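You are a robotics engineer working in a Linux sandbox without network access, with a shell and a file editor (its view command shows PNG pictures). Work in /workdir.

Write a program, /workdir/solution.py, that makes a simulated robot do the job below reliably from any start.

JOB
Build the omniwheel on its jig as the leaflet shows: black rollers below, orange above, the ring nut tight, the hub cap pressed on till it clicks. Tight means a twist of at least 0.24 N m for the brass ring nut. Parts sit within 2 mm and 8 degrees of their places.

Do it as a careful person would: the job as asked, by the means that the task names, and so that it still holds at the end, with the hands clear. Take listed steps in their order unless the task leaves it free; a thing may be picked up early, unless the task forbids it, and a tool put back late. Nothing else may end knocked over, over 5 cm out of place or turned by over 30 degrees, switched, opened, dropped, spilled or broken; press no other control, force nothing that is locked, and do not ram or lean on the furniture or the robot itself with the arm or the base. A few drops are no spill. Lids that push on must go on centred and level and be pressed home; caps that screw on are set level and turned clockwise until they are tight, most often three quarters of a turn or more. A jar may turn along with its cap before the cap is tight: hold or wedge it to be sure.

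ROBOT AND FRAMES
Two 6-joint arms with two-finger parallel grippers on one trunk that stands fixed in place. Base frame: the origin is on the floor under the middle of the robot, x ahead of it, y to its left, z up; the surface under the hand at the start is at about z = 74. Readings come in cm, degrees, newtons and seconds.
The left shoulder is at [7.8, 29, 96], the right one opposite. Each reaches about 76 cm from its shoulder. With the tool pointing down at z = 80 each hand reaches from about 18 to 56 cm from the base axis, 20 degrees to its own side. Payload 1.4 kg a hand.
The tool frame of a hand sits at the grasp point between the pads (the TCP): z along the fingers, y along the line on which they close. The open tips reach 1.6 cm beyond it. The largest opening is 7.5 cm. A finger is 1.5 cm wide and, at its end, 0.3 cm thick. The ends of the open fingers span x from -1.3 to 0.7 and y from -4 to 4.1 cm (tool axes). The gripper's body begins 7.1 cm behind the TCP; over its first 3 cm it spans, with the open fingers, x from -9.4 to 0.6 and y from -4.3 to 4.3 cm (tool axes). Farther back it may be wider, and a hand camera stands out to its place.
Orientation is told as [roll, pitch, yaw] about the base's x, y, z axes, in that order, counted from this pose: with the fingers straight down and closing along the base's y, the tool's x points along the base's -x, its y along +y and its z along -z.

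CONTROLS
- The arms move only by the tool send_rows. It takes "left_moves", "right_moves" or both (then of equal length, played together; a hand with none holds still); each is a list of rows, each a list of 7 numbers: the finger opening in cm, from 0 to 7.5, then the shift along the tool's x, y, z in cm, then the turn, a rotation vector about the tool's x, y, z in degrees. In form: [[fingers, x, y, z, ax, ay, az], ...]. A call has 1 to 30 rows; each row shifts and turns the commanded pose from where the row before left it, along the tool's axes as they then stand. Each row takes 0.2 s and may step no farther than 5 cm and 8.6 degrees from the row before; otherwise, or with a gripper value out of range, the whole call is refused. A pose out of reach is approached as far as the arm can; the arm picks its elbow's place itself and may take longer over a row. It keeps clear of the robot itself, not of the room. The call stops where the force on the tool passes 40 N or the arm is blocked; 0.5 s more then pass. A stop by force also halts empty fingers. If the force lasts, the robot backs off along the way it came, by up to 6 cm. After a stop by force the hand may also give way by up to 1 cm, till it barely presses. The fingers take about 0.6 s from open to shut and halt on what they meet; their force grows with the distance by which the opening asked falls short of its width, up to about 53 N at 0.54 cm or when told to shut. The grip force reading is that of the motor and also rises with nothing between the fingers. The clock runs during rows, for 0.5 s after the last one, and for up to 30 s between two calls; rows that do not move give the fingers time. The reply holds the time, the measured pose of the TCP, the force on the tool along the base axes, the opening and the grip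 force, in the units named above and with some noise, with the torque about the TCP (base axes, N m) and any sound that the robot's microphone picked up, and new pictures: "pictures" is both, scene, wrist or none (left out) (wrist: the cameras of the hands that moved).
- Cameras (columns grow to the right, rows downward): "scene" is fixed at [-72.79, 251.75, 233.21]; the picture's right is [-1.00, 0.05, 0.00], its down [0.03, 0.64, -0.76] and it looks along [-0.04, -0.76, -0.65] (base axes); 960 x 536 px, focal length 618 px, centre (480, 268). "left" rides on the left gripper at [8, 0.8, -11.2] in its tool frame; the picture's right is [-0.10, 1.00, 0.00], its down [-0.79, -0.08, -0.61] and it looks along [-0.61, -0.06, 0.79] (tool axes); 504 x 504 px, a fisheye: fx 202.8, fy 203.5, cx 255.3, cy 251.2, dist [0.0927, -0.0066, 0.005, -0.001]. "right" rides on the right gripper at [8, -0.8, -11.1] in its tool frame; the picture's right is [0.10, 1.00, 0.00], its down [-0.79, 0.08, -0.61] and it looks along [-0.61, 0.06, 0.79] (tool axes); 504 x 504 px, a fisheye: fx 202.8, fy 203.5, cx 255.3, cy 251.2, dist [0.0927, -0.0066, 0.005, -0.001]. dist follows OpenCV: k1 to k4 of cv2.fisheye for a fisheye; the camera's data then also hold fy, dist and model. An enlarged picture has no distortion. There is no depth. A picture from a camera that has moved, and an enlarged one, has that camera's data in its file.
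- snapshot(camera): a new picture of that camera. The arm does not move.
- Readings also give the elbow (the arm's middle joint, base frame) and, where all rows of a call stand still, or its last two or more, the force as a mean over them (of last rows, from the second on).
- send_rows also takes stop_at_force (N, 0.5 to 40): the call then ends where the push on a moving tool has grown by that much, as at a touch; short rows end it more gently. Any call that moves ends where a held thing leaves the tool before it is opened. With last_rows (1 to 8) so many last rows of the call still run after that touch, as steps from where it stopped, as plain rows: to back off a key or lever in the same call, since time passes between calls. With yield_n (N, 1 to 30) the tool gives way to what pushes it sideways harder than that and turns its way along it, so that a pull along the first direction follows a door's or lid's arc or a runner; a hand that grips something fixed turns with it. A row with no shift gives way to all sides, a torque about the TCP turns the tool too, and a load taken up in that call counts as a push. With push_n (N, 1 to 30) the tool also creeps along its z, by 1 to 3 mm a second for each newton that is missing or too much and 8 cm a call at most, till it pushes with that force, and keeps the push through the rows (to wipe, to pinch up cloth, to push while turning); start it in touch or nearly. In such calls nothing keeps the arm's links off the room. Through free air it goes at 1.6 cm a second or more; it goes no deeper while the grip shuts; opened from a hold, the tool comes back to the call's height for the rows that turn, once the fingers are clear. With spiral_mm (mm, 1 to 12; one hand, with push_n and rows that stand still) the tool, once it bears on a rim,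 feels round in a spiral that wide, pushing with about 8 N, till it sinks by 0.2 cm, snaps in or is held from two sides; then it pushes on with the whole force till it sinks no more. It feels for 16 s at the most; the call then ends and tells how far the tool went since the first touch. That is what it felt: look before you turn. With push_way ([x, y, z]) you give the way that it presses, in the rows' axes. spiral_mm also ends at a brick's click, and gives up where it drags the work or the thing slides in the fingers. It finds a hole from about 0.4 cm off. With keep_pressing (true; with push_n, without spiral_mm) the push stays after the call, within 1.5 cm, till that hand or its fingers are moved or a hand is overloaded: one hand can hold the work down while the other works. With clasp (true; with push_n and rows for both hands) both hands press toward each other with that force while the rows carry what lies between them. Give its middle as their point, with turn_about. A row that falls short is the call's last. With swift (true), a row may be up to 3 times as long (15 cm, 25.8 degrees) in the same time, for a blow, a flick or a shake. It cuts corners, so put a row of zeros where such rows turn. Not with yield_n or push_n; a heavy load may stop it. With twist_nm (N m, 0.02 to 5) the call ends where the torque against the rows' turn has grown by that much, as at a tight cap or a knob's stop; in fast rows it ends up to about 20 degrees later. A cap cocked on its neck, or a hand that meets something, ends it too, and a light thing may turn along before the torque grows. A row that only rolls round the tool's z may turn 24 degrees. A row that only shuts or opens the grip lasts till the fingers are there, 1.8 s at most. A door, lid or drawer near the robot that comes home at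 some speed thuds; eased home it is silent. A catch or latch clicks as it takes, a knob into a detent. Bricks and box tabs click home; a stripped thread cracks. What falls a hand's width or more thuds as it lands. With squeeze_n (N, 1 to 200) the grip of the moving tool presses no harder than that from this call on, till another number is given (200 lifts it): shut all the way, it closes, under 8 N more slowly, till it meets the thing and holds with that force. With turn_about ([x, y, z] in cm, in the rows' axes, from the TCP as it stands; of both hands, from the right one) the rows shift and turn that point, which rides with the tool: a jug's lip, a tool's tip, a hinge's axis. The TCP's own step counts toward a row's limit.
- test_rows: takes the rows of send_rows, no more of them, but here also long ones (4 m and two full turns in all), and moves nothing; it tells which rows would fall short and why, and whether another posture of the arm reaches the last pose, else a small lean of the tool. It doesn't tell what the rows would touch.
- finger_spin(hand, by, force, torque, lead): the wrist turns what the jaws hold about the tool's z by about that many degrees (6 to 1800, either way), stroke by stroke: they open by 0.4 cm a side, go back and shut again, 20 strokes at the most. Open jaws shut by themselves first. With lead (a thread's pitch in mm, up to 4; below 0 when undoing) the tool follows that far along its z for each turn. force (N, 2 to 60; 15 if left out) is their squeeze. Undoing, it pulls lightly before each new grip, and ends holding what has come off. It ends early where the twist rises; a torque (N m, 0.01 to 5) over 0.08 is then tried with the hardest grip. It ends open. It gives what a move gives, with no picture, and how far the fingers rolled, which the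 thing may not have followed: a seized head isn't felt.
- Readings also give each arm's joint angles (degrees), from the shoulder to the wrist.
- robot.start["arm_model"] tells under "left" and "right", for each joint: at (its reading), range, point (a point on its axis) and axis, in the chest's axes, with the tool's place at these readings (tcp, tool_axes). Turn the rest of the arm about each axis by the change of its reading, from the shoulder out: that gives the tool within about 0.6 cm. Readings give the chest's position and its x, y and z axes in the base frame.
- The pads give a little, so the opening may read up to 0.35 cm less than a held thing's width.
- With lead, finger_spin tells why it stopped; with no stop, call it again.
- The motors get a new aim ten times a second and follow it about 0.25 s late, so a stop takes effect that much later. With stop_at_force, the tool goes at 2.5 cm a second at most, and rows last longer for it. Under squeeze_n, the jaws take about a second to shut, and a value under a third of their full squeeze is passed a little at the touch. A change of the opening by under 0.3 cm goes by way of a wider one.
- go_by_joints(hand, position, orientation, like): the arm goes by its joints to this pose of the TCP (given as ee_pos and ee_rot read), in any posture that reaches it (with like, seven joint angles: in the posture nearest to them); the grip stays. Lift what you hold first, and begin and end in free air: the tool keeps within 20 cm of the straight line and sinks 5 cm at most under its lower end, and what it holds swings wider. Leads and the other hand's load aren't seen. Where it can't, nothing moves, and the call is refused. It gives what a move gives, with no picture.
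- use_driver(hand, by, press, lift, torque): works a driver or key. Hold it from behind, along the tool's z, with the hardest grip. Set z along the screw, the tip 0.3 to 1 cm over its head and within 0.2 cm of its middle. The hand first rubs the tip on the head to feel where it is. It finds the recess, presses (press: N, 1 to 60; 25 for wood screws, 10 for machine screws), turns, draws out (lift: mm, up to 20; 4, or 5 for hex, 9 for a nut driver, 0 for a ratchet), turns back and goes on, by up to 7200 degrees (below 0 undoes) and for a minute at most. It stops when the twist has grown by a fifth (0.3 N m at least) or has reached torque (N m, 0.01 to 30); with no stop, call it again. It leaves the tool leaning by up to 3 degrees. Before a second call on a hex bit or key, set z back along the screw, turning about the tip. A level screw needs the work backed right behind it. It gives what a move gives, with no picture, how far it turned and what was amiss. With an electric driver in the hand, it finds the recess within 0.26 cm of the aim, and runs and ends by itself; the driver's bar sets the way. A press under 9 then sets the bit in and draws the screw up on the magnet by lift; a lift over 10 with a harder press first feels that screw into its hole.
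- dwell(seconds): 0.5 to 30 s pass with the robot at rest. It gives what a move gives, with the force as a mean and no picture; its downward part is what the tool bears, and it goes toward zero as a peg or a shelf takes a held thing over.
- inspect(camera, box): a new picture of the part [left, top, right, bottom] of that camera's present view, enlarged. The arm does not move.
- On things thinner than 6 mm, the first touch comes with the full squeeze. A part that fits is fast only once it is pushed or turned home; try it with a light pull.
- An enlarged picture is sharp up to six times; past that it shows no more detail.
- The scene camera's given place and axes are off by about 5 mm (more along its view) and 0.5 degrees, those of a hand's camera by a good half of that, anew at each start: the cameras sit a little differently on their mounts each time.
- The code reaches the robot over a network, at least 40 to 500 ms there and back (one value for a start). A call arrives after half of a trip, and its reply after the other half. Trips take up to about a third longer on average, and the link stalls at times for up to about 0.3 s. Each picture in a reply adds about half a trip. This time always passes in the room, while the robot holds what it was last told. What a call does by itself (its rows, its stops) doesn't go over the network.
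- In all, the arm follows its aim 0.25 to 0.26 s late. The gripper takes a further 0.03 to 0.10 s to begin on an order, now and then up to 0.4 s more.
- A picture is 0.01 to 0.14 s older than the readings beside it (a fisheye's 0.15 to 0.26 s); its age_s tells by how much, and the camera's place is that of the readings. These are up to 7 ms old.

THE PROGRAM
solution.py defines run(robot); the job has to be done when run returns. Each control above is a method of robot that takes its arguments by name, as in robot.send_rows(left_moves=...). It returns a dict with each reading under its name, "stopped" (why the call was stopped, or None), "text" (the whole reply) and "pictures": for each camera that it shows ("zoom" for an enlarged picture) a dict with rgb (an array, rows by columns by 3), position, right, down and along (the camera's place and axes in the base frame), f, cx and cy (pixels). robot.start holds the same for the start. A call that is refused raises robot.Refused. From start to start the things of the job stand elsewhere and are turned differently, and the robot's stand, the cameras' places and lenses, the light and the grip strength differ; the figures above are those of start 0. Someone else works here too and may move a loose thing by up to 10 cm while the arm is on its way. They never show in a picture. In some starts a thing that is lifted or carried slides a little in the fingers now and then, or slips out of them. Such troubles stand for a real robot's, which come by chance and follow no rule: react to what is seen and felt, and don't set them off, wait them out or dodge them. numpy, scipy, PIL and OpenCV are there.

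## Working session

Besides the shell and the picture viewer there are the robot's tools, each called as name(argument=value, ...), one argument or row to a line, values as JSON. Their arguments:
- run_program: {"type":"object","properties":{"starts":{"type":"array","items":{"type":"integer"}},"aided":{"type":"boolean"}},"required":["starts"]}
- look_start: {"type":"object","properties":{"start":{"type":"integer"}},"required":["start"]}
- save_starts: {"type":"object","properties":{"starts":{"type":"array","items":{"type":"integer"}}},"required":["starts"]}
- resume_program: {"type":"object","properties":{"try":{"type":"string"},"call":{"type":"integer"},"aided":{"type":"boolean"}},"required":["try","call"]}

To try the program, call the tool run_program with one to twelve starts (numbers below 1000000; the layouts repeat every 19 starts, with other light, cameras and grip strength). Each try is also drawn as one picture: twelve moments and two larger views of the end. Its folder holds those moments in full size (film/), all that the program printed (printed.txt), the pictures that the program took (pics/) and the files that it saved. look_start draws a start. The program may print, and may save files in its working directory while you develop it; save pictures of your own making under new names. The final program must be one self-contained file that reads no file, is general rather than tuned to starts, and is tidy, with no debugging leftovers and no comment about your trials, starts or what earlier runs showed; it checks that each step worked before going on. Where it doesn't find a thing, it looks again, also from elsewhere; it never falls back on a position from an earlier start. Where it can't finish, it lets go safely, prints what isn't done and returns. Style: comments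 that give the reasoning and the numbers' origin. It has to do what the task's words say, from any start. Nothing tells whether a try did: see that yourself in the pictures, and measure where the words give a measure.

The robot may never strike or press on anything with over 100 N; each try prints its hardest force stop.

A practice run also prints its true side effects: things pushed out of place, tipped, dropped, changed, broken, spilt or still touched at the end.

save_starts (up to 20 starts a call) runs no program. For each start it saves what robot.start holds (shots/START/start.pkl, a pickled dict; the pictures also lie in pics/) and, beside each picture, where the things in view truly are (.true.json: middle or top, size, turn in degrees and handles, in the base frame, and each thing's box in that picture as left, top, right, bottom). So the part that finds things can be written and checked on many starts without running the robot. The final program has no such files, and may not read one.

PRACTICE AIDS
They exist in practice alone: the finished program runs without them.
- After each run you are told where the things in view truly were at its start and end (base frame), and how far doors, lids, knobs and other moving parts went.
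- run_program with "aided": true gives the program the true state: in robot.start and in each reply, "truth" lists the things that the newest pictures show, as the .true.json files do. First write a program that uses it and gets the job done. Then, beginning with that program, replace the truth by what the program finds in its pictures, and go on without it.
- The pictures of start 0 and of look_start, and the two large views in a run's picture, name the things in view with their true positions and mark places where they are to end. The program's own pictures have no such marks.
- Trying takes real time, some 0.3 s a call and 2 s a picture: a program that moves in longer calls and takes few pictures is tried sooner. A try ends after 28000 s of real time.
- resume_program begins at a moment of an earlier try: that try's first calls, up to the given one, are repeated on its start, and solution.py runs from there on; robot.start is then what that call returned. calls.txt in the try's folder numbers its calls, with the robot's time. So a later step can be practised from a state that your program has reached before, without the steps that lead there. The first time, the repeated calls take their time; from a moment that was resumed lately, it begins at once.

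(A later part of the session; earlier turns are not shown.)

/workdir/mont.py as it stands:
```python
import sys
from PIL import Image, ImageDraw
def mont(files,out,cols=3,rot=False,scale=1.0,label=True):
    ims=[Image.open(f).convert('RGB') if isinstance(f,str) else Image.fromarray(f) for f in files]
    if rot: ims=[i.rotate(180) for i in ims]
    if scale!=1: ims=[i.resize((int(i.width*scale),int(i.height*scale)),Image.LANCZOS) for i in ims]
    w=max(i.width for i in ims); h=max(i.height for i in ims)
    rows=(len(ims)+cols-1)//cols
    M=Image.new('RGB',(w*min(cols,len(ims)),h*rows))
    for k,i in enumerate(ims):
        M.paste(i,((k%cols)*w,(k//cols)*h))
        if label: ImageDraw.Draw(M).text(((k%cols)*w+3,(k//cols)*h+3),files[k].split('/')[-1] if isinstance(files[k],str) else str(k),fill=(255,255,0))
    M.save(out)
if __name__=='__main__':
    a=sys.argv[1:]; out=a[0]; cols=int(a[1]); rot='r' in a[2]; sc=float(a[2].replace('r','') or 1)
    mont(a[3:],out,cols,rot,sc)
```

```bash
cd /workdir && grep -E '^\[(29[6-9]|30[0-9]|31[0-3]) ' runs/028_start15/notes.txt | grep -v glide | cut -c1-150; R=runs/028_start15; python mont.py my/a.png 3 0.9 $R/o296_refine.jpg $R/o305_refine.jpg $R/o307_refine.jpg $R/o313_refine.jpg runs/028_start13/o476_refine.jpg runs/028_start13/o577_refine.jpg
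```

```text
[296 456]  measure black roller left [65.48 -0.32 74.14] [66.09 -0.64 74.98] tilt 0.08 sup 0.26 col 0.91
[296 456]  refine black roller left False sup 0.31 moved [0. 0. 0. 0. 0. 0.] at [65.48 -0.32 75.14]
[303 468]  measure black roller right [65.  -0.5 74.8] [66.13 -0.54 75.21] tilt 0.14 sup 0.46 col 0.99
[305 471]  measure black roller right [66.13 -0.54 74.21] [65.87 -0.53 75.27] tilt 9.99 sup 0.4 col 1.0
[305 471]  refine black roller right True sup 0.4 moved [-0.26  0.01  0.06 -0.   -9.85 -1.79] at [65.87 -0.53 75.27]
[305 471] PLAN black roller [65.87 -0.53 75.27] right w 2.0 open 3.0 drop 0.74 p35/r24 p27/r12 seat 5 [ 3.47 -2.    4.17] 0.2s
[307 474]  measure black roller right [65.87 -0.53 74.27] [65.92 -0.5  75.05] tilt 0.1 sup 0.19 col 0.96
[307 474]  refine black roller right False sup 0.19 moved [0. 0. 0. 0. 0. 0.] at [65.87 -0.53 75.27]
[307 474] !nopick
[309 476]  measure black roller right [65.87 -0.53 74.27] [65.81 -0.67 75.71] tilt 14.27 sup 0.38 col 0.99
[309 476]  refine black roller right True sup 0.38 moved [-0.06 -0.14  0.44  3.25 -3.91  2.26] at [65.81 -0.67 75.71]
[309 476] PLAN black roller [65.81 -0.67 75.71] right w 2.0 open 3.5 drop 0.5 p45/r21 p32/r24 seat 5 [ 3.47 -2.    4.17] 0.3s
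[311 479]  measure black roller right [65.81 -0.67 74.71] [66.04 -1.32 75.74] tilt 3.14 sup 0.2 col 0.63
[311 479]  refine black roller right False sup 0.2 moved [0. 0. 0. 0. 0. 0.] at [65.81 -0.67 75.71]
[311 479] !nopick
[313 482]  measure black roller right [65.81 -0.67 74.71] [65.98 -0.44 75.06] tilt 0.07 sup 0.28 col 1.0
[313 482]  refine black roller right False sup 0.36 moved [0. 0. 0. 0. 0. 0.] at [65.81 -0.67 75.71]
```

View /workdir/my/a.png

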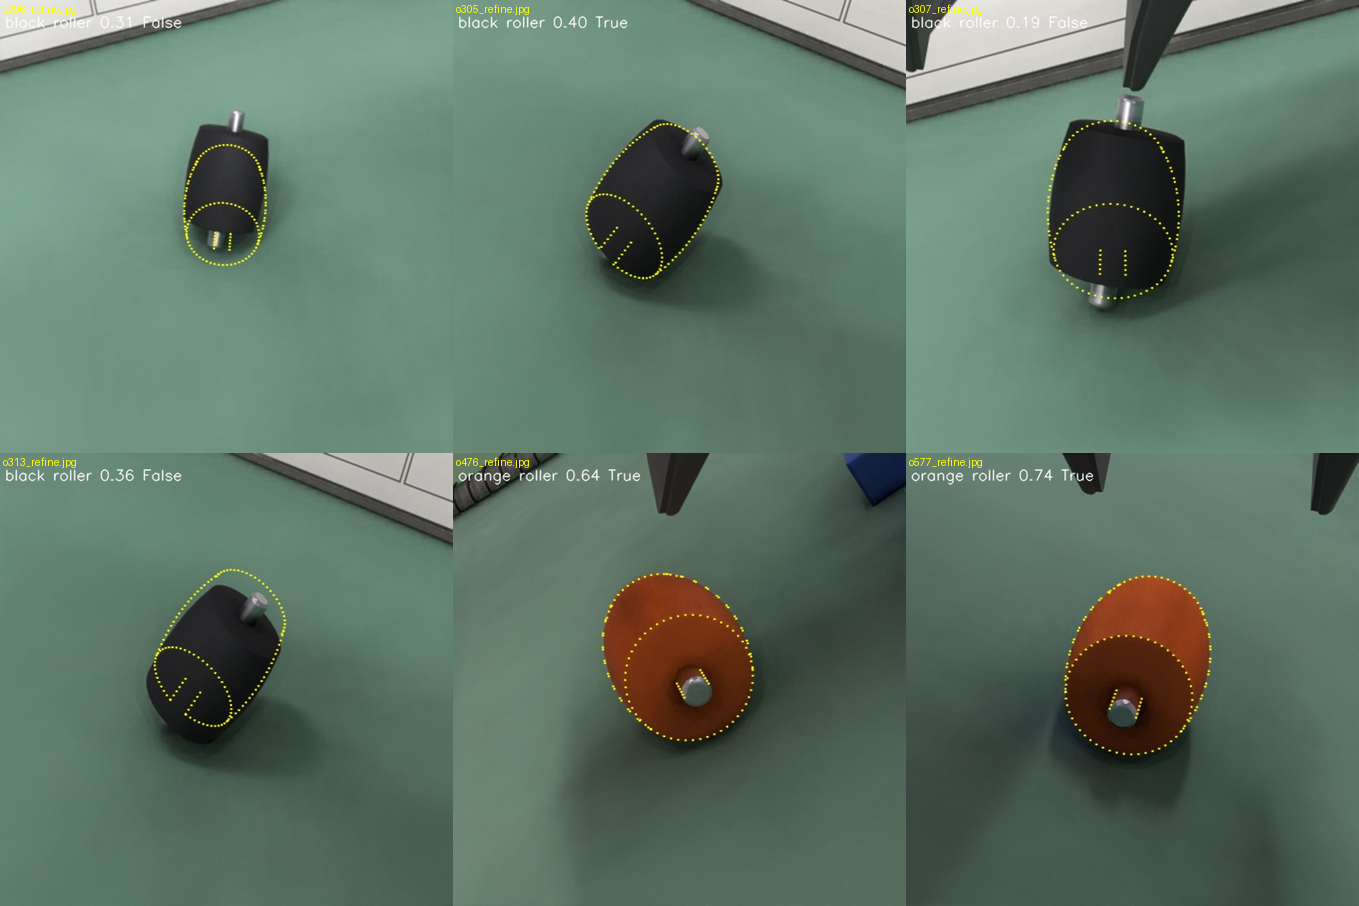

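```bash
cd /workdir && wc src/* && cat src/a_geometry.py src/c_parts.py src/c_zhand.py src/c_zkinds.py
```

```text
   89   250  2022 src/a_geometry.py
  194   953  8155 src/b_shapes.py
   42   316  2445 src/c_parts.py
   31   266  1922 src/c_zhand.py
   89   771  5476 src/c_zkinds.py
  204  1296 10504 src/d_vision.py
  106   648  5085 src/e_colours.py
  305  2070 16645 src/f_arm.py
  308  1776 15323 src/g_cell.py
  149  1032  8008 src/h_plan.py
  119   648  5744 src/i_job.py
  324  2007 16663 src/j_build.py
 1960 12033 97992 total
from collections import namedtuple
from copy import copy
from itertools import product

import cv2
import numpy as np
from scipy.spatial.transform import Rotation

TABLE_Z = 74.0


class Unfinished(Exception):
    """The job can't go on; the text tells why."""


class Slipped(Exception):
    """The part is no longer between the fingers."""


# ---------------------------------------------------------------- poses (4 x 4, cm, degrees)

def shift(x=0.0, y=0.0, z=0.0):
    pose = np.eye(4)
    pose[:3, 3] = x, y, z
    return pose


def _turn(i, j, degrees):
    pose = np.eye(4)
    c, s = np.cos(np.radians(degrees)), np.sin(np.radians(degrees))
    pose[i, i], pose[i, j], pose[j, i], pose[j, j] = c, -s, s, c
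    return pose


def rx(degrees):
    return _turn(1, 2, degrees)


def ry(degrees):
    return _turn(2, 0, degrees)


def rz(degrees):
    return _turn(0, 1, degrees)


def inv(pose):
    out = np.eye(4)
    out[:3, :3] = pose[:3, :3].T
    out[:3, 3] = -pose[:3, 3] @ pose[:3, :3]
    return out


def apply(pose, points):
    return np.asarray(points, float) @ pose[:3, :3].T + pose[:3, 3]


def nudged(pose, step):
    """The pose shifted by step[:3] and turned about its own origin by step[3:], in outer axes."""
    out = pose.copy()
    out[:3, :3] = cv2.Rodrigues(np.radians(np.asarray(step[3:], float)))[0] @ pose[:3, :3]
    out[:3, 3] += step[:3]
    return out


def difference(start, goal):
    """The step for which nudged(start, step) is the goal."""
    turn = Rotation.from_matrix(goal[:3, :3] @ start[:3, :3].T).as_rotvec(degrees=True)
    return np.r_[goal[:3, 3] - start[:3, 3], turn]


def norm(vectors):
    return np.linalg.norm(vectors, axis=-1)


def unit(vectors):
    return vectors / np.maximum(norm(vectors), 1e-9)[..., None]


def yaw_of(pose):
    return np.degrees(np.arctan2(pose[1, 0], pose[0, 0]))


def tilt_of(pose):
    return np.degrees(np.arccos(np.clip(pose[2, 2], -1, 1)))


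def wrapped(angle, period=360.0):
    return (angle + period / 2) % period - period / 2


# ---------------------------------------------------------------- the parts, measured in close-up pictures

DISC_RADIUS, POCKET_FLOOR, POCKET_HALF = 4.8, 2.855, 1.2
AXLE_RADIUS, SLOT_HALF, SLOT_END, SLOT_DEPTH = 4.0, 0.3, 1.68, 0.46
BORE, PIN_RADIUS = 2.25, 0.18


def star(slots, turned=0):
    """A disc's outline: six pockets, the first along x, with or without the slots for the pins."""
    wall = [(POCKET_FLOOR, POCKET_HALF)]
    if slots:
        inner, outer = AXLE_RADIUS - SLOT_HALF, AXLE_RADIUS + SLOT_HALF
        wall += [(inner, POCKET_HALF), (inner, SLOT_END), (outer, SLOT_END), (outer, POCKET_HALF)]
    wall = np.array(wall)
    corner = np.degrees(np.arcsin(POCKET_HALF / DISC_RADIUS))
    next_wall = (wall[::-1] * [1, -1]) @ rz(60)[:2, :2].T
    sixth = np.r_[wall, polar(DISC_RADIUS, np.linspace(corner, 60 - corner, 9)), next_wall]
    return [np.vstack([sixth @ rz(turned + 60 * k)[:2, :2].T for k in range(6)]), hexagon(BORE)]


def slotted_layer(bottom, top, turned=0):
    return Prism(star(False, turned), bottom, top - SLOT_DEPTH), Prism(star(True, turned), top - SLOT_DEPTH, top)


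JIG = Shape(Prism([rectangle(-5, 5, -5.5, 5.5)], 0, 0.8), Turned([(2.8, 0.8), (2.8, 2.4)]),
            Prism([circle(2.8), hexagon(3.8)], 2.4, 3.0, rz(30)))
JIG.edges = JIG.edges[(norm(JIG.edges[:, :2]) > 2.5) | (JIG.edges[:, 2] > 2.99)]    # of the socket, only the rim is crisp
GREY = Shape(*slotted_layer(0, 1.3))
WHITE = Shape(Prism(star(False), 0, 0.85), *slotted_layer(0.85, 2.15, 30))
BLUE = Shape(Prism(star(False, 30), 0, 0.9), Prism([circle(1.9), hexagon(BORE)], 0.9, 2.5))
HUB = Shape(Prism([hexagon(3.4)], 0, 0.62), Prism([hexagon(2.2)], 0.62, 5.5), Turned([(0.77, 5.5), (0.77, 8.18), (0.65, 8.32)]))
# A roller's axis is its x. The steel pins mirror their surroundings, so their ends aren't looked for.
BARREL = Turned([(1.005 - 0.125 * z ** 2, z) for z in np.linspace(-1.075, 1.075, 12)], frame=ry(90))
ROLLER = Shape(BARREL, unseen=[Turned([(PIN_RADIUS, -1.6), (PIN_RADIUS, 1.6)], frame=ry(90))])
NUT = Shape(Turned([(1.68, 0), (1.68, 0.9)], 0.835))
CAP = Shape(Turned([(1.2, 0), (1.2, 1.04), (1.06, 1.2)]))
RIBS = (-4.3, -1.5, 1.5, 4.3)
RACK = Shape(Prism([rectangle(-5.55, 5.55, -7.15, 7.15)], 0, 0.4),
             Prism([rectangle(x - 0.17, x + 0.17, -6, 6) for x in RIBS], 0.4, 1.0),
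             unseen=[Prism([rectangle(x - 0.17, x + 0.17, y - 0.7, y + 0.7) for x in RIBS for y in (-5, 0, 5)], 1.0, 1.4)])


# ---------------------------------------------------------------- the hand, in its tool frame

DOWN = np.diag([-1.0, 1.0, -1.0, 1.0])      # the tool with roll, pitch and yaw at zero
TIP, WIDEST = 1.6, 7.5
# A finger with its pad at y = 0, fitted to the hand cameras' pictures: a wedge whose back slopes by 41 degrees.
FINGER_SOLID = Lofted([(-5.4, -6.52, 0.6, 0.32, 2.505), (-0.98, -2.85, 0.6, 0.069, 0.717), (TIP, -0.62, 0.6, 0, 0.277)])
FINGER_ROOT = Lofted([(-8.0, -9.4, 0.7, 0.3, 2.9), (-6.2, -9.4, 0.7, 0.3, 2.9), (-5.4, -6.5, 0.6, 0.3, 2.5)])
FINGER = Shape(FINGER_SOLID, unseen=[FINGER_ROOT])
PALM = Shape(Lofted([(-11, -9.4, 0.9, -4.5, 4.5), (-6.9, -9.4, 0.9, -4.5, 4.5)]),      # the gripper's body
             Lofted([(-27, -7.8, -1.0, -3.4, 3.4), (-11, -7.8, -1.0, -3.4, 3.4)]))     # the wrist
CAMERA_BOX = Shape(Lofted([(-15, -1, 10.2, -2.6, 2.6), (-12, 5.5, 10.5, -2.6, 2.6), (-9.8, 8, 9.7, -2.6, 2.6)]))
FINGER_SKIN = np.r_[FINGER_SOLID.skin([TIP, 1.3, 0.9, 0.5, 0, -0.5, -1, -1.8, -2.7, -3.6, -4.5],
                                      [0.25, 0.3, 0.4, 0.5, 0.5, 0.6, 0.7, 0.9, 1, 1, 1]),
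                    FINGER_ROOT.skin([-5.4, -6.2, -8], 1.2)]
PALM_SKIN = np.r_[PALM.solids[0].skin([-6.9, -9, -11], 1.5), PALM.solids[1].skin(np.arange(-27, -11, 2.6), 2.3),
                  [(x, y, -6.9) for x in np.arange(-8, 0.5, 1.2) for y in (-1.2, 0, 1.2)],
                  CAMERA_BOX.solids[0].skin([-15, -13.5, -12, -11, -9.8], 1.8)]
MIRROR = np.diag([1.0, -1.0, 1.0, 1.0])
OPEN_FINGERS = Shape(*[Lofted(FINGER_SOLID.sections, side @ shift(y=WIDEST / 2)) for side in (np.eye(4), MIRROR)])


def hand_bodies(tool, gap):
    """The parts of a hand that can stand in its own camera's view."""
    return [(FINGER, tool @ shift(y=gap / 2)), (FINGER, tool @ MIRROR @ shift(y=gap / 2)), (PALM, tool)]


def finger_skin(gap):
    one = FINGER_SKIN + [0, gap / 2, 0]
    return np.r_[one, one * [1, -1, 1]]


# ---------------------------------------------------------------- how each kind of thing is found, held and fitted

PAD_OUTLINE = along_path(np.array([[0.6, 0, -1], [0.6, 0, TIP], [-0.62, 0, TIP], [-2.85, 0, -1]]))[:, :3]


class Grip:
    """A way to hold a part: the tool's pose in the part's frame, and the width between the pads."""

    def __init__(self, tool, width, cost=0.0):
        self.tool, self.width, self.cost = tool, width, cost


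def pitched_grips(point, yaws, depth, width, cost=0.0, pitches=(-30, -15, 0, 10, 20, 28, 35, 42, 48, 53)):
    """Grips with a level closing line and the fingertips sunk by depth below the point, evenly on both sides of it."""
    grips = []
    for pitch in pitches:
        turn = ry(-pitch) @ DOWN
        ahead, _, up = apply(turn, PAD_OUTLINE).T
        sunk = ahead[up < up.min() + depth]
        tool = shift(-(sunk.min() + sunk.max()) / 2, 0, -up.min() - depth) @ turn
        grips += [Grip(shift(*point) @ rz(yaw) @ tool, width, cost) for yaw in yaws]
    return grips


def yaws(step, span=360):
    return np.array([rz(yaw) for yaw in np.arange(0, span, step)])


class Look:
    """One way a thing may lie. spots: (height, radius of its colour, radius at which that colour has ended);
    poses: the turns to try in a close picture; floors: the heights of what it may lie on."""

    def __init__(self, spots, poses, floors=(0,)):
        self.spots, self.poses, self.floors = spots, poses, floors


class Kind:
    """turns: those that leave the part as it is. seats: its places in the frame of its holder, the part that takes it.
    mouth, entry: how far over its seat the close fit begins, and where it is clear of the work altogether.
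    drops: the least and the greatest height over its seat at which it is let go. weight: in N."""

    def __init__(self, name, shape, colour, looks, count=1, turns=None, grips=(), holder=None, seats=(),
                 mouth=0.0, entry=0.0, drops=(0.0, 0.2), weight=0.1):
        self.name, self.shape, self.colour, self.looks, self.count = name, shape, colour, looks, count
        self.turns, self.grips, self.holder, self.seats = turns, grips, holder, seats
        self.mouth, self.entry, self.drops, self.weight = mouth, entry, drops, weight


SHAFT_TOP, STUD_TOP, SOCKET_DEPTH = 5.7, 8.32, 0.55
THREAD = 0.85           # the nut slides down the stud to this height over its seat; the rest takes six turns
ONLY_TO_FETCH = 30      # the cost of a grip that is good for moving a part, but not for fitting it


def disc_kind(name, shape, colour, face, grips, tooth, height):
    """A disc whose seat is at this height on the hub. Pinching its nearest tooth reaches 4.6 cm farther."""
    by_tooth = pitched_grips((*polar(4.6, [tooth])[0], face), [tooth + 180], min(face - 0.25, 1), 2.57, ONLY_TO_FETCH, (35, 42, 48))
    return Kind(name, shape, colour, [Look([(face, 4.5, 5.8)], yaws(6, 60))], 1, yaws(60), grips + by_tooth,
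                WHEEL_HUB, [shift(z=height)], SHAFT_TOP - height, STUD_TOP - height, weight=0.6)


def roller_kind(colour, holder, face, turned):
    """A roller is held round its barrel or by the ends of its pins. The fingers can't enter the disc, so
    they take it by their very tips, which lets its barrel into the pocket before they open."""
    grips = pitched_grips((0, 0, 0), [0], 0.55, 2.0) + [Grip(rz(90) @ DOWN @ shift(-0.1, 0, 0.4 - TIP), 3.2)]
    turns = np.array([rz(flip) @ rx(roll) for flip in (0, 180) for roll in range(-60, 61, 6)])
    seats = [turn @ rz(turned) @ shift(AXLE_RADIUS, 0, face - SLOT_DEPTH + PIN_RADIUS) @ rz(90) for turn in yaws(60)]
    look = Look([(1.1, 0.8, 2.2)], shift(z=1) @ yaws(12, 180), (0, 0.8, 2))
    return Kind(colour + " roller", ROLLER, colour, [look], 6, turns, grips, holder, seats, 1.25, 1.25, (0.22, 1.0))


FIXED_JIG = Kind("jig", JIG, "dark", [Look([(0.9, 5, 7.5)], yaws(6, 180))])
FIXED_RACK = Kind("rack", RACK, "steel", [Look([(0.5, 5.5, 8.5)], yaws(4, 180))], 2)
WHEEL_HUB = Kind("hub", HUB, "plain", [Look([(7.6, 0.6, 2.2), (6.2, 0.6, 2.6), (0.5, 1.8, 3)], yaws(10, 60), (0, 0.8))],
                 1, yaws(60), pitched_grips((0, 0, 5.5), [90], 1.8, 2.2), FIXED_JIG,
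                 [shift(z=3.0 - SOCKET_DEPTH) @ rz(30)], SOCKET_DEPTH, SOCKET_DEPTH, weight=0.8)
GREY_DISC = disc_kind("grey disc", GREY, "grey", 1.3, pitched_grips((0, 0, 1.3), [90], 0.95, 2 * POCKET_FLOOR), 30, 0.7)
WHITE_DISC = disc_kind("white disc", WHITE, "white", 2.15, pitched_grips((0, 0, 2.15), [0], 0.95, 2 * POCKET_FLOOR), 0, 2.0)
BLUE_DISC = disc_kind("blue disc", BLUE, "blue", 0.9, pitched_grips((0, 0, 2.5), [90], 1.2, 3.5), 0, 4.18)
BLACK_ROLLER = roller_kind("black", GREY_DISC, 1.3, 0)
ORANGE_ROLLER = roller_kind("orange", WHITE_DISC, 2.15, 30)
RING_NUT = Kind("ring nut", NUT, "brass", [Look([(0.8, 1.6, 2.6)], yaws(360), (0, 0.8, 2))], 1, yaws(10),
                pitched_grips((0, 0, 0.9), [0], 0.68, 3.36), WHEEL_HUB, [shift(z=6.7)], 1.62, 1.62, (THREAD, THREAD), 0.4)
HUB_CAP = Kind("hub cap", CAP, "red", [Look([(1, 0.9, 2.2)], yaws(360), (0, 0.8, 2))], 1, yaws(10),
               pitched_grips((0, 0, 1.2), [0], 0.85, 2.4), WHEEL_HUB, [shift(z=7.8)], 0.55, 0.55, (0.4, 0.4))
LEAFLET = [WHEEL_HUB, GREY_DISC, BLACK_ROLLER, WHITE_DISC, ORANGE_ROLLER, BLUE_DISC, RING_NUT, HUB_CAP]
# Large things are looked for first, since they hide and carry the small ones.
SEARCH_ORDER = [FIXED_RACK, WHITE_DISC, GREY_DISC, BLUE_DISC, WHEEL_HUB, RING_NUT, HUB_CAP, ORANGE_ROLLER, BLACK_ROLLER]
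```

```bash
cd /workdir && cat src/f_arm.py src/h_plan.py
```

```text
# ---------------------------------------------------------------- the arms

# Joint ranges and link lengths are those of the robot's arm model. The elbow's range begins where it is straight.
JOINT_RANGE = np.array([[-148, 173], [-88, 118], [13.8, 175], [-88, 88], [2, 178], [-118, 118]])
UPPER_ARM, FOREARM, FOREARM_RISE, WRIST_LINK = 26.4, 24.5, 6.0, 7.4
FULL_SPAN = UPPER_ARM + np.hypot(FOREARM, FOREARM_RISE)
WRIST_TO_TOOL = ry(90) @ shift(4.4, 0, 16.63)
# Rough masses (link, kg, centre): they only have to tell how a joint's load changes with the posture.
LINK_MASSES = [(1, 1.3, [0, 0, 13]), (2, 0.9, [12, 0, 5]), (3, 0.45, [5, 0, 5]), (4, 0.35, [2, 0, 0]),
               (5, 0.7, [8, 0, -0.7])]
SOFTNESS = np.degrees(1 / np.array([80, 80, 80, 10, 10, 10]))    # degrees per N m, from the torque readings
FRICTION_LAG = np.array([0.2, 0.55, 0.25, 0.27, 0.33, 0.3])       # degrees by which a joint stops short of its aim
BASE_PLAY = 0.14    # the first joint carries no weight, so it trails its motor by this many degrees
# The arm's errors: base pose (6), joint offsets (6), give in degrees per N m (6), pose of the hand on the wrist (6).
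# The usual values and their spread come from pictures of a fixed object taken in many postures.
USUAL_ERRORS = np.r_[0, 0, 0.35, 0, -0.95, 0,  0, 0.95, 0, 0, 0, 0,
                     0, 0.03, 0, 0.55, 1.1, 0,  0.05, 0, 0.05, -0.13, -0.38, 0]
ERROR_SPREAD = np.r_[3, 3, 0.25, 0.25, 0.25, 4,  0.01, 0.45, 0.35, 0.3, 3, 3,
                     0.01, 0.03, 0.05, 0.2, 0.3, 0.15,  0.06, 0.03, 0.06, 0.1, 0.1, 0.05]
# Each degree of offset in the wrist's pitch comes with this shift of the whole arm, which takes most of it back.
TRIM = np.array([0.365, 0, -0.12])
PITCH_ERROR = 4 * np.r_[TRIM, np.eye(21)[6]]
ERROR_PRIOR = np.linalg.inv(np.diag(ERROR_SPREAD ** 2) + np.outer(PITCH_ERROR, PITCH_ERROR))


def link_frames(side, joints):
    """The frames after each joint, and the tool's. side: 1 left, -1 right."""
    frames = [shift(6, 30 * side, 96) @ rz(-side * joints[0])]
    for link in (shift(2) @ ry(joints[1]), shift(z=UPPER_ARM) @ ry(joints[2] - 90),
                 shift(FOREARM, 0, FOREARM_RISE) @ ry(joints[3]), shift(WRIST_LINK) @ rz(side * (joints[4] - 90)),
                 rx(-side * joints[5]), WRIST_TO_TOOL):
        frames.append(frames[-1] @ link)
    return np.array(frames)


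def joint_axes(side, frames):
    return frames[range(6), :3, [2, 1, 1, 1, 2, 0]] * np.array([-side, 1, 1, 1, side, -side])[:, None]


def joint_loads(side, joints):
    frames = link_frames(side, joints)
    moments = np.zeros((6, 3))
    for link, mass, centre in LINK_MASSES:
        levers = apply(frames[link], centre) - frames[:link + 1, :3, 3]
        moments[:link + 1, :2] += 0.0981 * mass * levers[:, 1::-1] * [-1, 1]
    return (moments * joint_axes(side, frames)).sum(1)


def least_slack(trim):
    """The elbow takes up the arm's trim r. With the span u short of full, that costs r^2 / 4u of reach,
    so stretching any further than this gains nothing."""
    return 0.6 * norm(trim) + 0.1


def solve_joints(side, tools, trim=None):
    """The inverse of link_frames for one or many tool poses. Out of reach, the arm comes out stretched."""
    wrist = tools @ inv(WRIST_TO_TOOL)
    x, y, z = np.moveaxis(wrist[..., :3, 3] - [6, 30 * side, 96], -1, 0)
    heading = np.arctan2(y, x)
    c, s = np.cos(heading)[..., None], np.sin(heading)[..., None]
    ahead, aside = c * wrist[..., 0, :] + s * wrist[..., 1, :], c * wrist[..., 1, :] - s * wrist[..., 0, :]
    dip = np.arctan2(-wrist[..., 2, 0], ahead[..., 0])
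    swing, roll = np.arcsin(np.clip(aside[..., 0], -1, 1)), np.arctan2(-aside[..., 2], aside[..., 1])
    out, up = np.hypot(x, y) - 2 - WRIST_LINK * np.cos(dip), z + WRIST_LINK * np.sin(dip)
    span, forearm = np.hypot(out, up), np.hypot(FOREARM, FOREARM_RISE)
    if trim is not None:
        slack, along = FULL_SPAN - span, (out * np.cos(heading) * trim[0] + up * trim[2]) / span
        span = FULL_SPAN - np.maximum((slack + np.sqrt(np.maximum(slack ** 2 - along ** 2, 0))) / 2, least_slack(trim))

    def corner(a, b, opposite):
        return np.arccos(np.clip((a ** 2 + b ** 2 - opposite ** 2) / (2 * a * b), -1, 1))

    shoulder = np.arctan2(out, up) - corner(span, UPPER_ARM, forearm)
    elbow = np.pi - corner(UPPER_ARM, forearm, span) + np.arctan2(FOREARM_RISE, FOREARM)
    return np.degrees(np.stack([-side * heading, shoulder, elbow, dip + np.pi / 2 - shoulder - elbow,
                                np.pi / 2 + side * swing, -side * roll], -1))


def camera_pose(picture):
    pose = shift(*picture["position"])
    pose[:3, :3] = Rotation.from_matrix(np.c_[picture["right"], picture["down"], picture["along"]]).as_matrix()
    return pose


class Arm:
    """One arm. Poses are true ones, as far as the arm has learnt its errors; joints are the motors' readings."""

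    def __init__(self, robot, name):
        self.robot, self.name, self.side = robot, name, 1 if name == "left" else -1
        self.base = np.array([6, 30 * self.side, 96])
        self.errors, self.sightings = USUAL_ERRORS.copy(), []
        self.joints, self.play, self.opening, self.burden, self.mat = None, 0.0, WIDEST, 0.0, None
        self.read(robot.start)
        self.lens = robot.start["pictures"][name]
        self.aim = self.told_pose       # the commanded pose, from which the next row counts
        self.told_mount = inv(self.told_pose) @ camera_pose(self.lens)
        self.mount = self.told_mount

    # ---- where the tool is

    def read(self, reply):
        # The joint angles give the finer orientation, the tool's reading the finer position.
        told = link_frames(self.side, np.delete(reply[self.name + "_joint angles"], 2))[-1]
        told[:3, 3] = reply[self.name + "_ee_pos"]
        self.pass_through(solve_joints(self.side, told))
        self.gap = reply[self.name + "_finger_gap"]
        self.force = np.array(reply[self.name + "_wrist_force"])
        self.torque = np.array(reply[self.name + "_ft_torque"])
        return reply

    def pass_through(self, joints):
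        if self.joints is not None:
            self.play = np.clip(self.play + self.joints[0] - joints[0], -BASE_PLAY, BASE_PLAY)
        self.joints = joints

    def _ends(self):
        base = shift(*self.base)
        return nudged(base, self.errors[:6]) @ inv(base), nudged(np.eye(4), self.errors[18:])

    def _bend(self, loads):
        return self.errors[6:12] + self.errors[12:18] * loads

    @property
    def trim(self):
        return USUAL_ERRORS[:3] + TRIM * self.errors[9]

    def _stretch(self, frames):
        """The direction from shoulder to wrist, the trim along it, and how far the span is short of full."""
        span = frames[3, :3, 3] - frames[1, :3, 3]
        return unit(span), self.trim @ unit(span), max(FULL_SPAN - norm(span), 0.8 * least_slack(self.trim))

    def true_frames(self, joints, play=0.0):
        base, hand = self._ends()
        bend = self._bend(joint_loads(self.side, joints)) + [play, 0, 0, 0, 0, 0]
        frames = base @ link_frames(self.side, joints + bend)
        direction, along, slack = self._stretch(frames)
        frames[3:, :3, 3] -= direction * along ** 2 / (4 * slack)
        frames[-1] = frames[-1] @ hand
        return frames

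    @property
    def told_pose(self):
        return link_frames(self.side, self.joints)[-1]

    @property
    def pose(self):
        return self.true_frames(self.joints, self.play)[-1]

    def joints_for(self, tools):
        """The joint readings at which the tool has this pose. Many poses share one estimate of the give."""
        base, hand = self._ends()
        bent = solve_joints(self.side, inv(base) @ tools @ inv(hand), self.trim)
        joints = bent - self._bend(np.array([0, 10, 5.5, 0.8, 0, 0]))
        return bent - self._bend(joint_loads(self.side, joints)) if joints.ndim == 1 else joints

    def room(self, joints):
        """Degrees from each joint to the nearer end of its range."""
        low = JOINT_RANGE[:, 0] + np.eye(6)[2] * (2 * np.degrees(np.arccos(1 - least_slack(self.trim) / FULL_SPAN)) + 1)
        return np.minimum(joints - low, JOINT_RANGE[:, 1] - joints)

    def learn(self, seen, true, weights=np.ones(6)):
        """Refits the errors, given that what this arm sees at one pose truly has the other."""
        others = [s for s in self.sightings if np.abs(s[0] - self.joints).max() > 5 or (s[-1] != weights).any()]
        self.sightings = others + [(self.joints, self.play, inv(self.pose) @ seen, true, weights)]
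        for _ in range(4 if len(self.sightings) < 10 else 1):
            matrix, vector = ERROR_PRIOR, ERROR_PRIOR @ (USUAL_ERRORS - self.errors)
            for joints, play, in_tool, goal, weight in self.sightings:
                frames = self.true_frames(joints, play)
                there, tool_axes = frames[-1] @ in_tool, frames[-1, :3, :3].T

                def turns(axes, pivots):
                    return np.c_[np.radians(np.cross(axes, there[:3, 3] - pivots)), axes]

                by_joint = turns(joint_axes(self.side, frames), frames[:6, :3, 3])
                slopes = np.vstack([np.eye(3, 6), turns(np.eye(3), self.base), by_joint,
                                    by_joint * joint_loads(self.side, joints)[:, None],
                                    tool_axes @ np.eye(3, 6), turns(tool_axes, frames[-1, :3, 3])])
                # What the model leaves unexplained is about 0.7 mm and 0.2 degrees; far more counts for less.
                miss, scale = difference(there, goal), weight / np.repeat([0.07, 0.2], 3)
                scale = scale ** 2 / np.sqrt(1 + (norm(miss * scale) / 5) ** 2)
                matrix, vector = matrix + slopes * scale @ slopes.T, vector + slopes * scale @ miss
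            self.errors = self.errors + np.linalg.solve(matrix, vector)

    # ---- pictures

    def _view(self, picture):
        self.pass_through(solve_joints(self.side, camera_pose(picture) @ inv(self.told_mount)))
        tool = self.pose
        return View(picture, tool @ self.mount, hand_bodies(tool, self.gap))

    def glance(self):
        glance = Glance(self._view(self.robot.snapshot(camera=self.name)["pictures"][self.name]))
        self.mat = glance.mat
        return glance

    @property
    def camera(self):
        tool = self.pose
        return Camera(self.lens, tool @ self.mount, hand_bodies(tool, self.gap))

    def sees(self, centre, radius, within, clear=0.9):
        """Whether this ball is near enough, this much clear of the hand, and seen from well above."""
        camera = self.camera
        pixels = camera.pixels(camera.facing(centre, np.r_[circle(radius), circle(radius / 3)]))
        sight = centre - camera.pose[:3, 3]
        if norm(sight) > within or unit(sight)[2] > -0.6 or not camera.shows(pixels).all():
            return False
        return open_sight(camera)[tuple(pixels.astype(int).T[::-1])].mean() > clear

    def zoom(self, *balls):
        """An enlarged picture of these balls, each a centre and a radius."""
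        camera = self.camera
        pixels = camera.pixels(np.vstack([camera.facing(centre, circle(radius)) for centre, radius in balls]))
        half = np.clip(np.ptp(pixels, axis=0).max() / 2, camera.size[0] / 12, 150)     # sharp up to six times
        middle = np.clip((pixels.min(0) + pixels.max(0)) / 2, half, camera.size - half)
        box = [int(v) for v in (*(middle - half), *(middle + half))]
        return self._view(self.robot.inspect(camera=self.name, box=box)["pictures"]["zoom"])

    def find_mount(self):
        """The camera sits a little off its told place; the open fingers in its picture tell how."""
        picture = self.robot.inspect(camera=self.name, box=[140, 140, 370, 370])["pictures"]["zoom"]
        view = View(picture, self.told_mount, [(PALM, np.eye(4))])
        fit = best_of(fit_pose(view, OPEN_FINGERS, np.eye(4), [0.5] * 6, reach=reach) for reach in (0.25, 0.5, 0.9))
        if fit.support > 0.55:
            self.mount = inv(fit.pose) @ self.told_mount
        return fit.support > 0.55

    # ---- moves

    def send(self, aims, **options):
        """Plays a row for each of these aims. Rows count to two decimals, so the aim is kept track of in the same way."""
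        rows = []
        for aim in aims:
            step = np.round(difference(np.eye(4), inv(self.aim) @ aim), 2)
            self.aim = self.aim @ nudged(np.eye(4), step)
            rows.append([round(float(self.opening), 2), *step.tolist()])
        for first in range(0, len(rows), 30):
            reply = self.read(self.robot.send_rows(**{self.name + "_moves": rows[first:first + 30]}, **options))
            if reply["stopped"]:
                self.aim = self.told_pose
                break
        return reply

    def _steps_along(self, postures):
        tools = [link_frames(self.side, joints)[-1] for joints in postures]
        return np.array([difference(np.eye(4), inv(a) @ b) for a, b in zip(tools, tools[1:])])

    def _paced(self, path, stride, swing):
        """Postures along the path, one for each row."""
        fine = np.vstack([path[:1]] + [np.linspace(a, b, int(np.abs(b - a).max() / 3) + 2)[1:] for a, b in zip(path, path[1:])])
        steps = self._steps_along(fine)
        # The angle by which the elbow takes up the trim changes by 1 degree a row at most, however fast the arm goes.
        stretches = [self._stretch(link_frames(self.side, joints)) for joints in fine]
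        taken_up = np.degrees([along * np.sqrt(2 / (FULL_SPAN * slack)) for _, along, slack in stretches])
        effort = np.r_[0, np.cumsum(np.max([norm(steps[:, :3]) / stride, norm(steps[:, 3:]) / swing, np.abs(np.diff(taken_up)) / 0.9,
                                            np.abs(np.diff(fine, axis=0)).max(1) / 12], axis=0))]
        marks = np.linspace(0, effort[-1], int(effort[-1]) + 2)
        return np.stack([np.interp(marks, effort, column) for column in fine.T], 1)

    def strain(self, joints, lift):
        """How far beyond these joints the aim has to lie for the tool to push up by so many newtons."""
        frames = link_frames(self.side, joints)
        levers = np.cross(joint_axes(self.side, frames), apply(frames[-1], [0, 0, 1]) - frames[:6, :3, 3])[:, 2] / 100
        return (SOFTNESS + self.errors[12:18]) * levers * lift

    def follow(self, *legs, stride=3.5, swing=8.2, press=0.0, lead=0.0, **options):
        """Goes through each leg's joint readings in rows of at most stride cm and swing degrees, with a row of rest
        between the legs. press: the downward force. lead: how far the aim runs ahead of the joints, till the last row."""
        postures = [solve_joints(self.side, self.aim)]
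        for leg in legs:
            leg = [joints + lead + self.strain(joints, self.burden - press) for joints in leg]
            postures += list(self._paced(np.r_[postures[-1:], np.clip(leg, *JOINT_RANGE.T)], stride, swing))
        if np.any(lead):
            postures += [postures[-1], postures[-1] - lead]
        for joints in postures:
            if abs(joints[0] - postures[-1][0]) > 4 * BASE_PLAY:
                self.pass_through(joints)
        return self.send([link_frames(self.side, joints)[-1] for joints in postures[2:]], **options)

    def line(self, start, goal):
        """Joint readings along the straight way between two poses."""
        way = difference(start, goal)
        count = int(max(norm(way[:3]) / 0.8, norm(way[3:]) / 4)) + 1
        return [self.joints_for(nudged(start, way * (k + 1) / count)) for k in range(count)]

    def glide(self, goal, stride=0.6, **options):
        """A short straight move, with the aim ahead of each joint by as much as friction holds it back."""
        path = np.array(self.line(self.pose, goal))
        # The first motor has to cross its play to move the arm; once the arm is there, it rests in the middle of it.
        path[:, 0] += 0.8 * np.clip(3 * (path[-1, 0] - self.joints[0] - self.play), -BASE_PLAY, BASE_PLAY)
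        return self.follow(path, stride=stride, lead=FRICTION_LAG * np.tanh((path[-1] - self.joints) / 0.22), **options)

    def settle(self, goal, tolerance=0.07):
        """Brings the tool to a pose in free air. Each move scatters by about 1 mm, so it may take a few."""
        for _ in range(7):
            miss = difference(goal, self.pose)
            if norm(miss[:2]) < tolerance and abs(miss[2]) < 0.14 and norm(miss[3:]) < 0.8:
                return
            self.glide(goal)

    def set_fingers(self, opening, **options):
        self.opening = min(opening, WIDEST)
        return self.send([self.aim] * 2, **options)


# ---------------------------------------------------------------- choosing the arm, the grip and the place

HOVER = 2.6             # height from which the hand takes its last look before it grips
LET_GO = 0.6            # the fingers open by this much to let go in a narrow place
DROP_COST = 8           # for each cm that a part is left to fall


# tool: its pose. drop: how far over that pose the fingers must let go. seat: the number of the chosen seat.
Pick = namedtuple("Pick", "arm grip tool opening")
Place = namedtuple("Place", "tool drop seat")
# Where a part may go: its poses there and their costs, the height from which it is lowered, and the range of drops.
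Target = namedtuple("Target", "seats costs approach drops")


def posture_costs(arm, tools, approach):
    """Infinite out of reach. Postures near a joint's end, or with the wrist far round, are less exact."""
    joints = arm.joints_for(tools)
    room = np.minimum(arm.room(joints), arm.room(arm.joints_for(raised(tools, approach)))).min(-1)
    costs = (np.maximum(14 - room, 0) / 7) ** 2 + ((joints[..., 4] - 90) / 30) ** 2 + (joints[..., 5] / 75) ** 2
    return np.where(room > 0.5, costs, np.inf)


def crowding(gap, least, ample):
    return np.inf if gap < least else 4 * (max(ample - gap, 0) / (ample - least)) ** 2


def room_round(points, bodies):
    return min(clearance(points, bodies).min(), points[..., 2].min() - TABLE_Z + 0.2)


def palm_cost(cell, tool, bodies):
    points = apply(tool, np.r_[PALM_SKIN, finger_skin(4)[::3]])
    overlap = (cell.clutter[grid_cells(points)] + TABLE_Z - points[:, 2]).max()
    return crowding(room_round(points[:len(PALM_SKIN)], bodies), 0.4, 1.4) + 5 * max(overlap, 0)


def pick_cost(cell, thing, grip, tool):
    """What it costs to bring the open fingers down round the thing, and their opening for that."""
    others = cell.bodies(thing)
    cost = palm_cost(cell, tool, cell.bodies()) + crowding(room_round(apply(tool, finger_skin(grip.width)), others), 0.04, 0.2)
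    choices = [(np.inf, None)]
    for margin, penalty in ((1.5, 0), (1.0, 0.7), (0.6, 2)) if cost < np.inf else ():
        opening = min(grip.width + margin, WIDEST)
        points = apply(tool, finger_skin(opening)) + np.outer([0, 0.7, 1.5], [0, 0, 1])[:, None]
        own = crowding(clearance(points, [thing.body]).min(), 0.03, 0.3)
        choices.append((cost + penalty + own + crowding(room_round(points, others), 0.04, 0.5), opening))
    return min(choices, key=lambda choice: choice[0])


def place_cost(cell, thing, grip, tool, drops, budget):
    """What it costs to let go at this tool pose, and how far above it the fingers have to stay to clear the work."""
    others = cell.bodies(thing)
    points = apply(tool, np.r_[finger_skin(grip.width), finger_skin(grip.width + LET_GO)])
    drop = max(TABLE_Z - points[:, 2].min(), drops[0])
    while drop <= min(drops[1], drops[0] + budget / DROP_COST):
        gaps = clearance(points + [0, 0, drop], others)
        if gaps.min() > 0.08:
            return DROP_COST * (drop - drops[0]) + palm_cost(cell, raised(tool, drop), others), drop
        points, drop = points[gaps < 0.25], drop + 0.1 - gaps.min()
    return np.inf, None


def cheapest(rough_costs, further_cost, limit):
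    """Goes through the candidates by their rough cost, and works out the rest only while they may still win."""
    best = (limit, None, None)
    for index in np.argsort(rough_costs):
        budget = best[0] - rough_costs[index]
        if budget <= 0:
            break
        cost, detail = further_cost(index, budget)
        if cost < budget:
            best = (rough_costs[index] + cost, index, detail)
    return best


def best_place(cell, arm, thing, grip, target, limit):
    tools = np.asarray(target.seats)[:, None] @ thing.kind.turns @ grip.tool
    rough = (posture_costs(arm, tools, target.approach) + np.reshape(target.costs, (-1, 1))).ravel()
    tools = tools.reshape(-1, 4, 4)
    cost, index, drop = cheapest(rough, lambda index, budget: place_cost(cell, thing, grip, tools[index], target.drops, budget), limit)
    return cost, None if index is None else Place(tools[index], drop, index // len(thing.kind.turns))


def make_plan(cell, thing, target, limit):
    """The cheapest pick and place, under the limit, that bring the thing to the target in one grip; or None."""
    best = None
    for arm in sorted(cell.arms, key=lambda arm: norm(thing.middle - arm.base)):
        for grip in thing.kind.grips:
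            tools = thing.pose @ thing.kind.turns @ grip.tool
            rough = posture_costs(arm, tools, HOVER) + grip.cost + 1.5 * thing.tried_grips.count(grip) + (arm is not cell.working)
            picking, index, opening = cheapest(rough, lambda index, _: pick_cost(cell, thing, grip, tools[index]), limit)
            if index is not None:
                placing, place = best_place(cell, arm, thing, grip, target, limit - picking)
                if place:
                    best, limit = (Pick(arm, grip, tools[index], opening), place), picking + placing
    return best


def in_the_way(cell, thing, target):
    """The loose part that keeps the hand from this thing, if there is one."""
    loose = [other for other in cell.loose() if other is not thing]
    bare = copy(cell)
    bare.things = [other for other in cell.things if other not in loose]
    plan = make_plan(bare, thing, target, 2 * ONLY_TO_FETCH)
    if plan and loose:
        points = apply(plan[0].tool, np.r_[PALM_SKIN, finger_skin(plan[0].opening)])
        nearest = min(loose, key=lambda other: clearance(points, [other.body]).min())
        if clearance(points, [nearest.body]).min() < 0.5:
            return nearest
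    return None


def reach_over(cell, thing):
    """The arm and the tool's pose that lay the shut fingers on top of the thing, and how far beyond its middle they get.
    With the hand on its side the camera is clear of the table, so the fingers can lie almost flat."""
    tips = FINGER_SOLID.skin(np.arange(-2, TIP + 0.01, 0.2), 0.2)
    tips = np.r_[tips, tips * [1, -1, 1]]
    for beyond in (2.0, 1.5, 1.1, 0.8, 0.5, 0.2):
        choices = []
        for arm, pitch, spin in product(cell.arms, range(45, 76, 3), (-90, 90)):
            heading = heading_to(arm, thing.middle)
            tool = shift(*thing.middle) @ rz(heading) @ shift(beyond) @ tool_turn(0, pitch, spin=spin) @ shift(z=-TIP)
            heights = np.arange(3, 0, -0.05)
            clear = clearance(apply(tool, tips) + np.outer(heights, [0, 0, 1])[:, None], [thing.body]).min(1) > 0
            tool = raised(tool, heights[np.argmin(clear)])
            cost = posture_costs(arm, tool[None], 1.5)[0] + palm_cost(cell, tool, cell.bodies())
            cost += crowding(room_round(apply(tool, finger_skin(0)), cell.bodies(thing)), 0.2, 0.8)
            choices.append((np.inf if clear.all() else cost, arm, tool))
        cost, arm, tool = min(choices, key=lambda choice: choice[0])
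        if cost < 15:
            return arm, tool, beyond
    return None


def widest_stroke(cell, nut):
    """The arm, the grip and the first and last yaw of the longest clockwise stroke round the nut.
    The more upright the hand, the less the twist pulls the wheel sideways."""
    choices, angles = [], np.arange(0, 121, 8)
    for arm, grip in product(cell.arms, pitched_grips((0, 0, 0.9), [0], 0.62, 3.36, pitches=range(0, 50, 6))):
        heading, ends = heading_to(arm, nut.middle), []
        for sense in (1, -1):
            tools = shift(*nut.pose[:3, 3]) @ np.array([rz(heading + sense * angle) for angle in angles]) @ grip.tool
            fine = arm.room(arm.joints_for(tools)).min(1) > 3
            fine &= [palm_cost(cell, raised(tool, -THREAD), cell.bodies(nut)) < 2 for tool in tools]
            ends.append(heading + sense * angles[np.cumprod(fine).sum() - 1] * fine[0])
        choices.append((ends[0] - ends[1] + tilt_of(grip.tool), arm, grip, *ends))
    return max(choices, key=lambda choice: choice[0] * (choice[3] > choice[4]))[1:]
```

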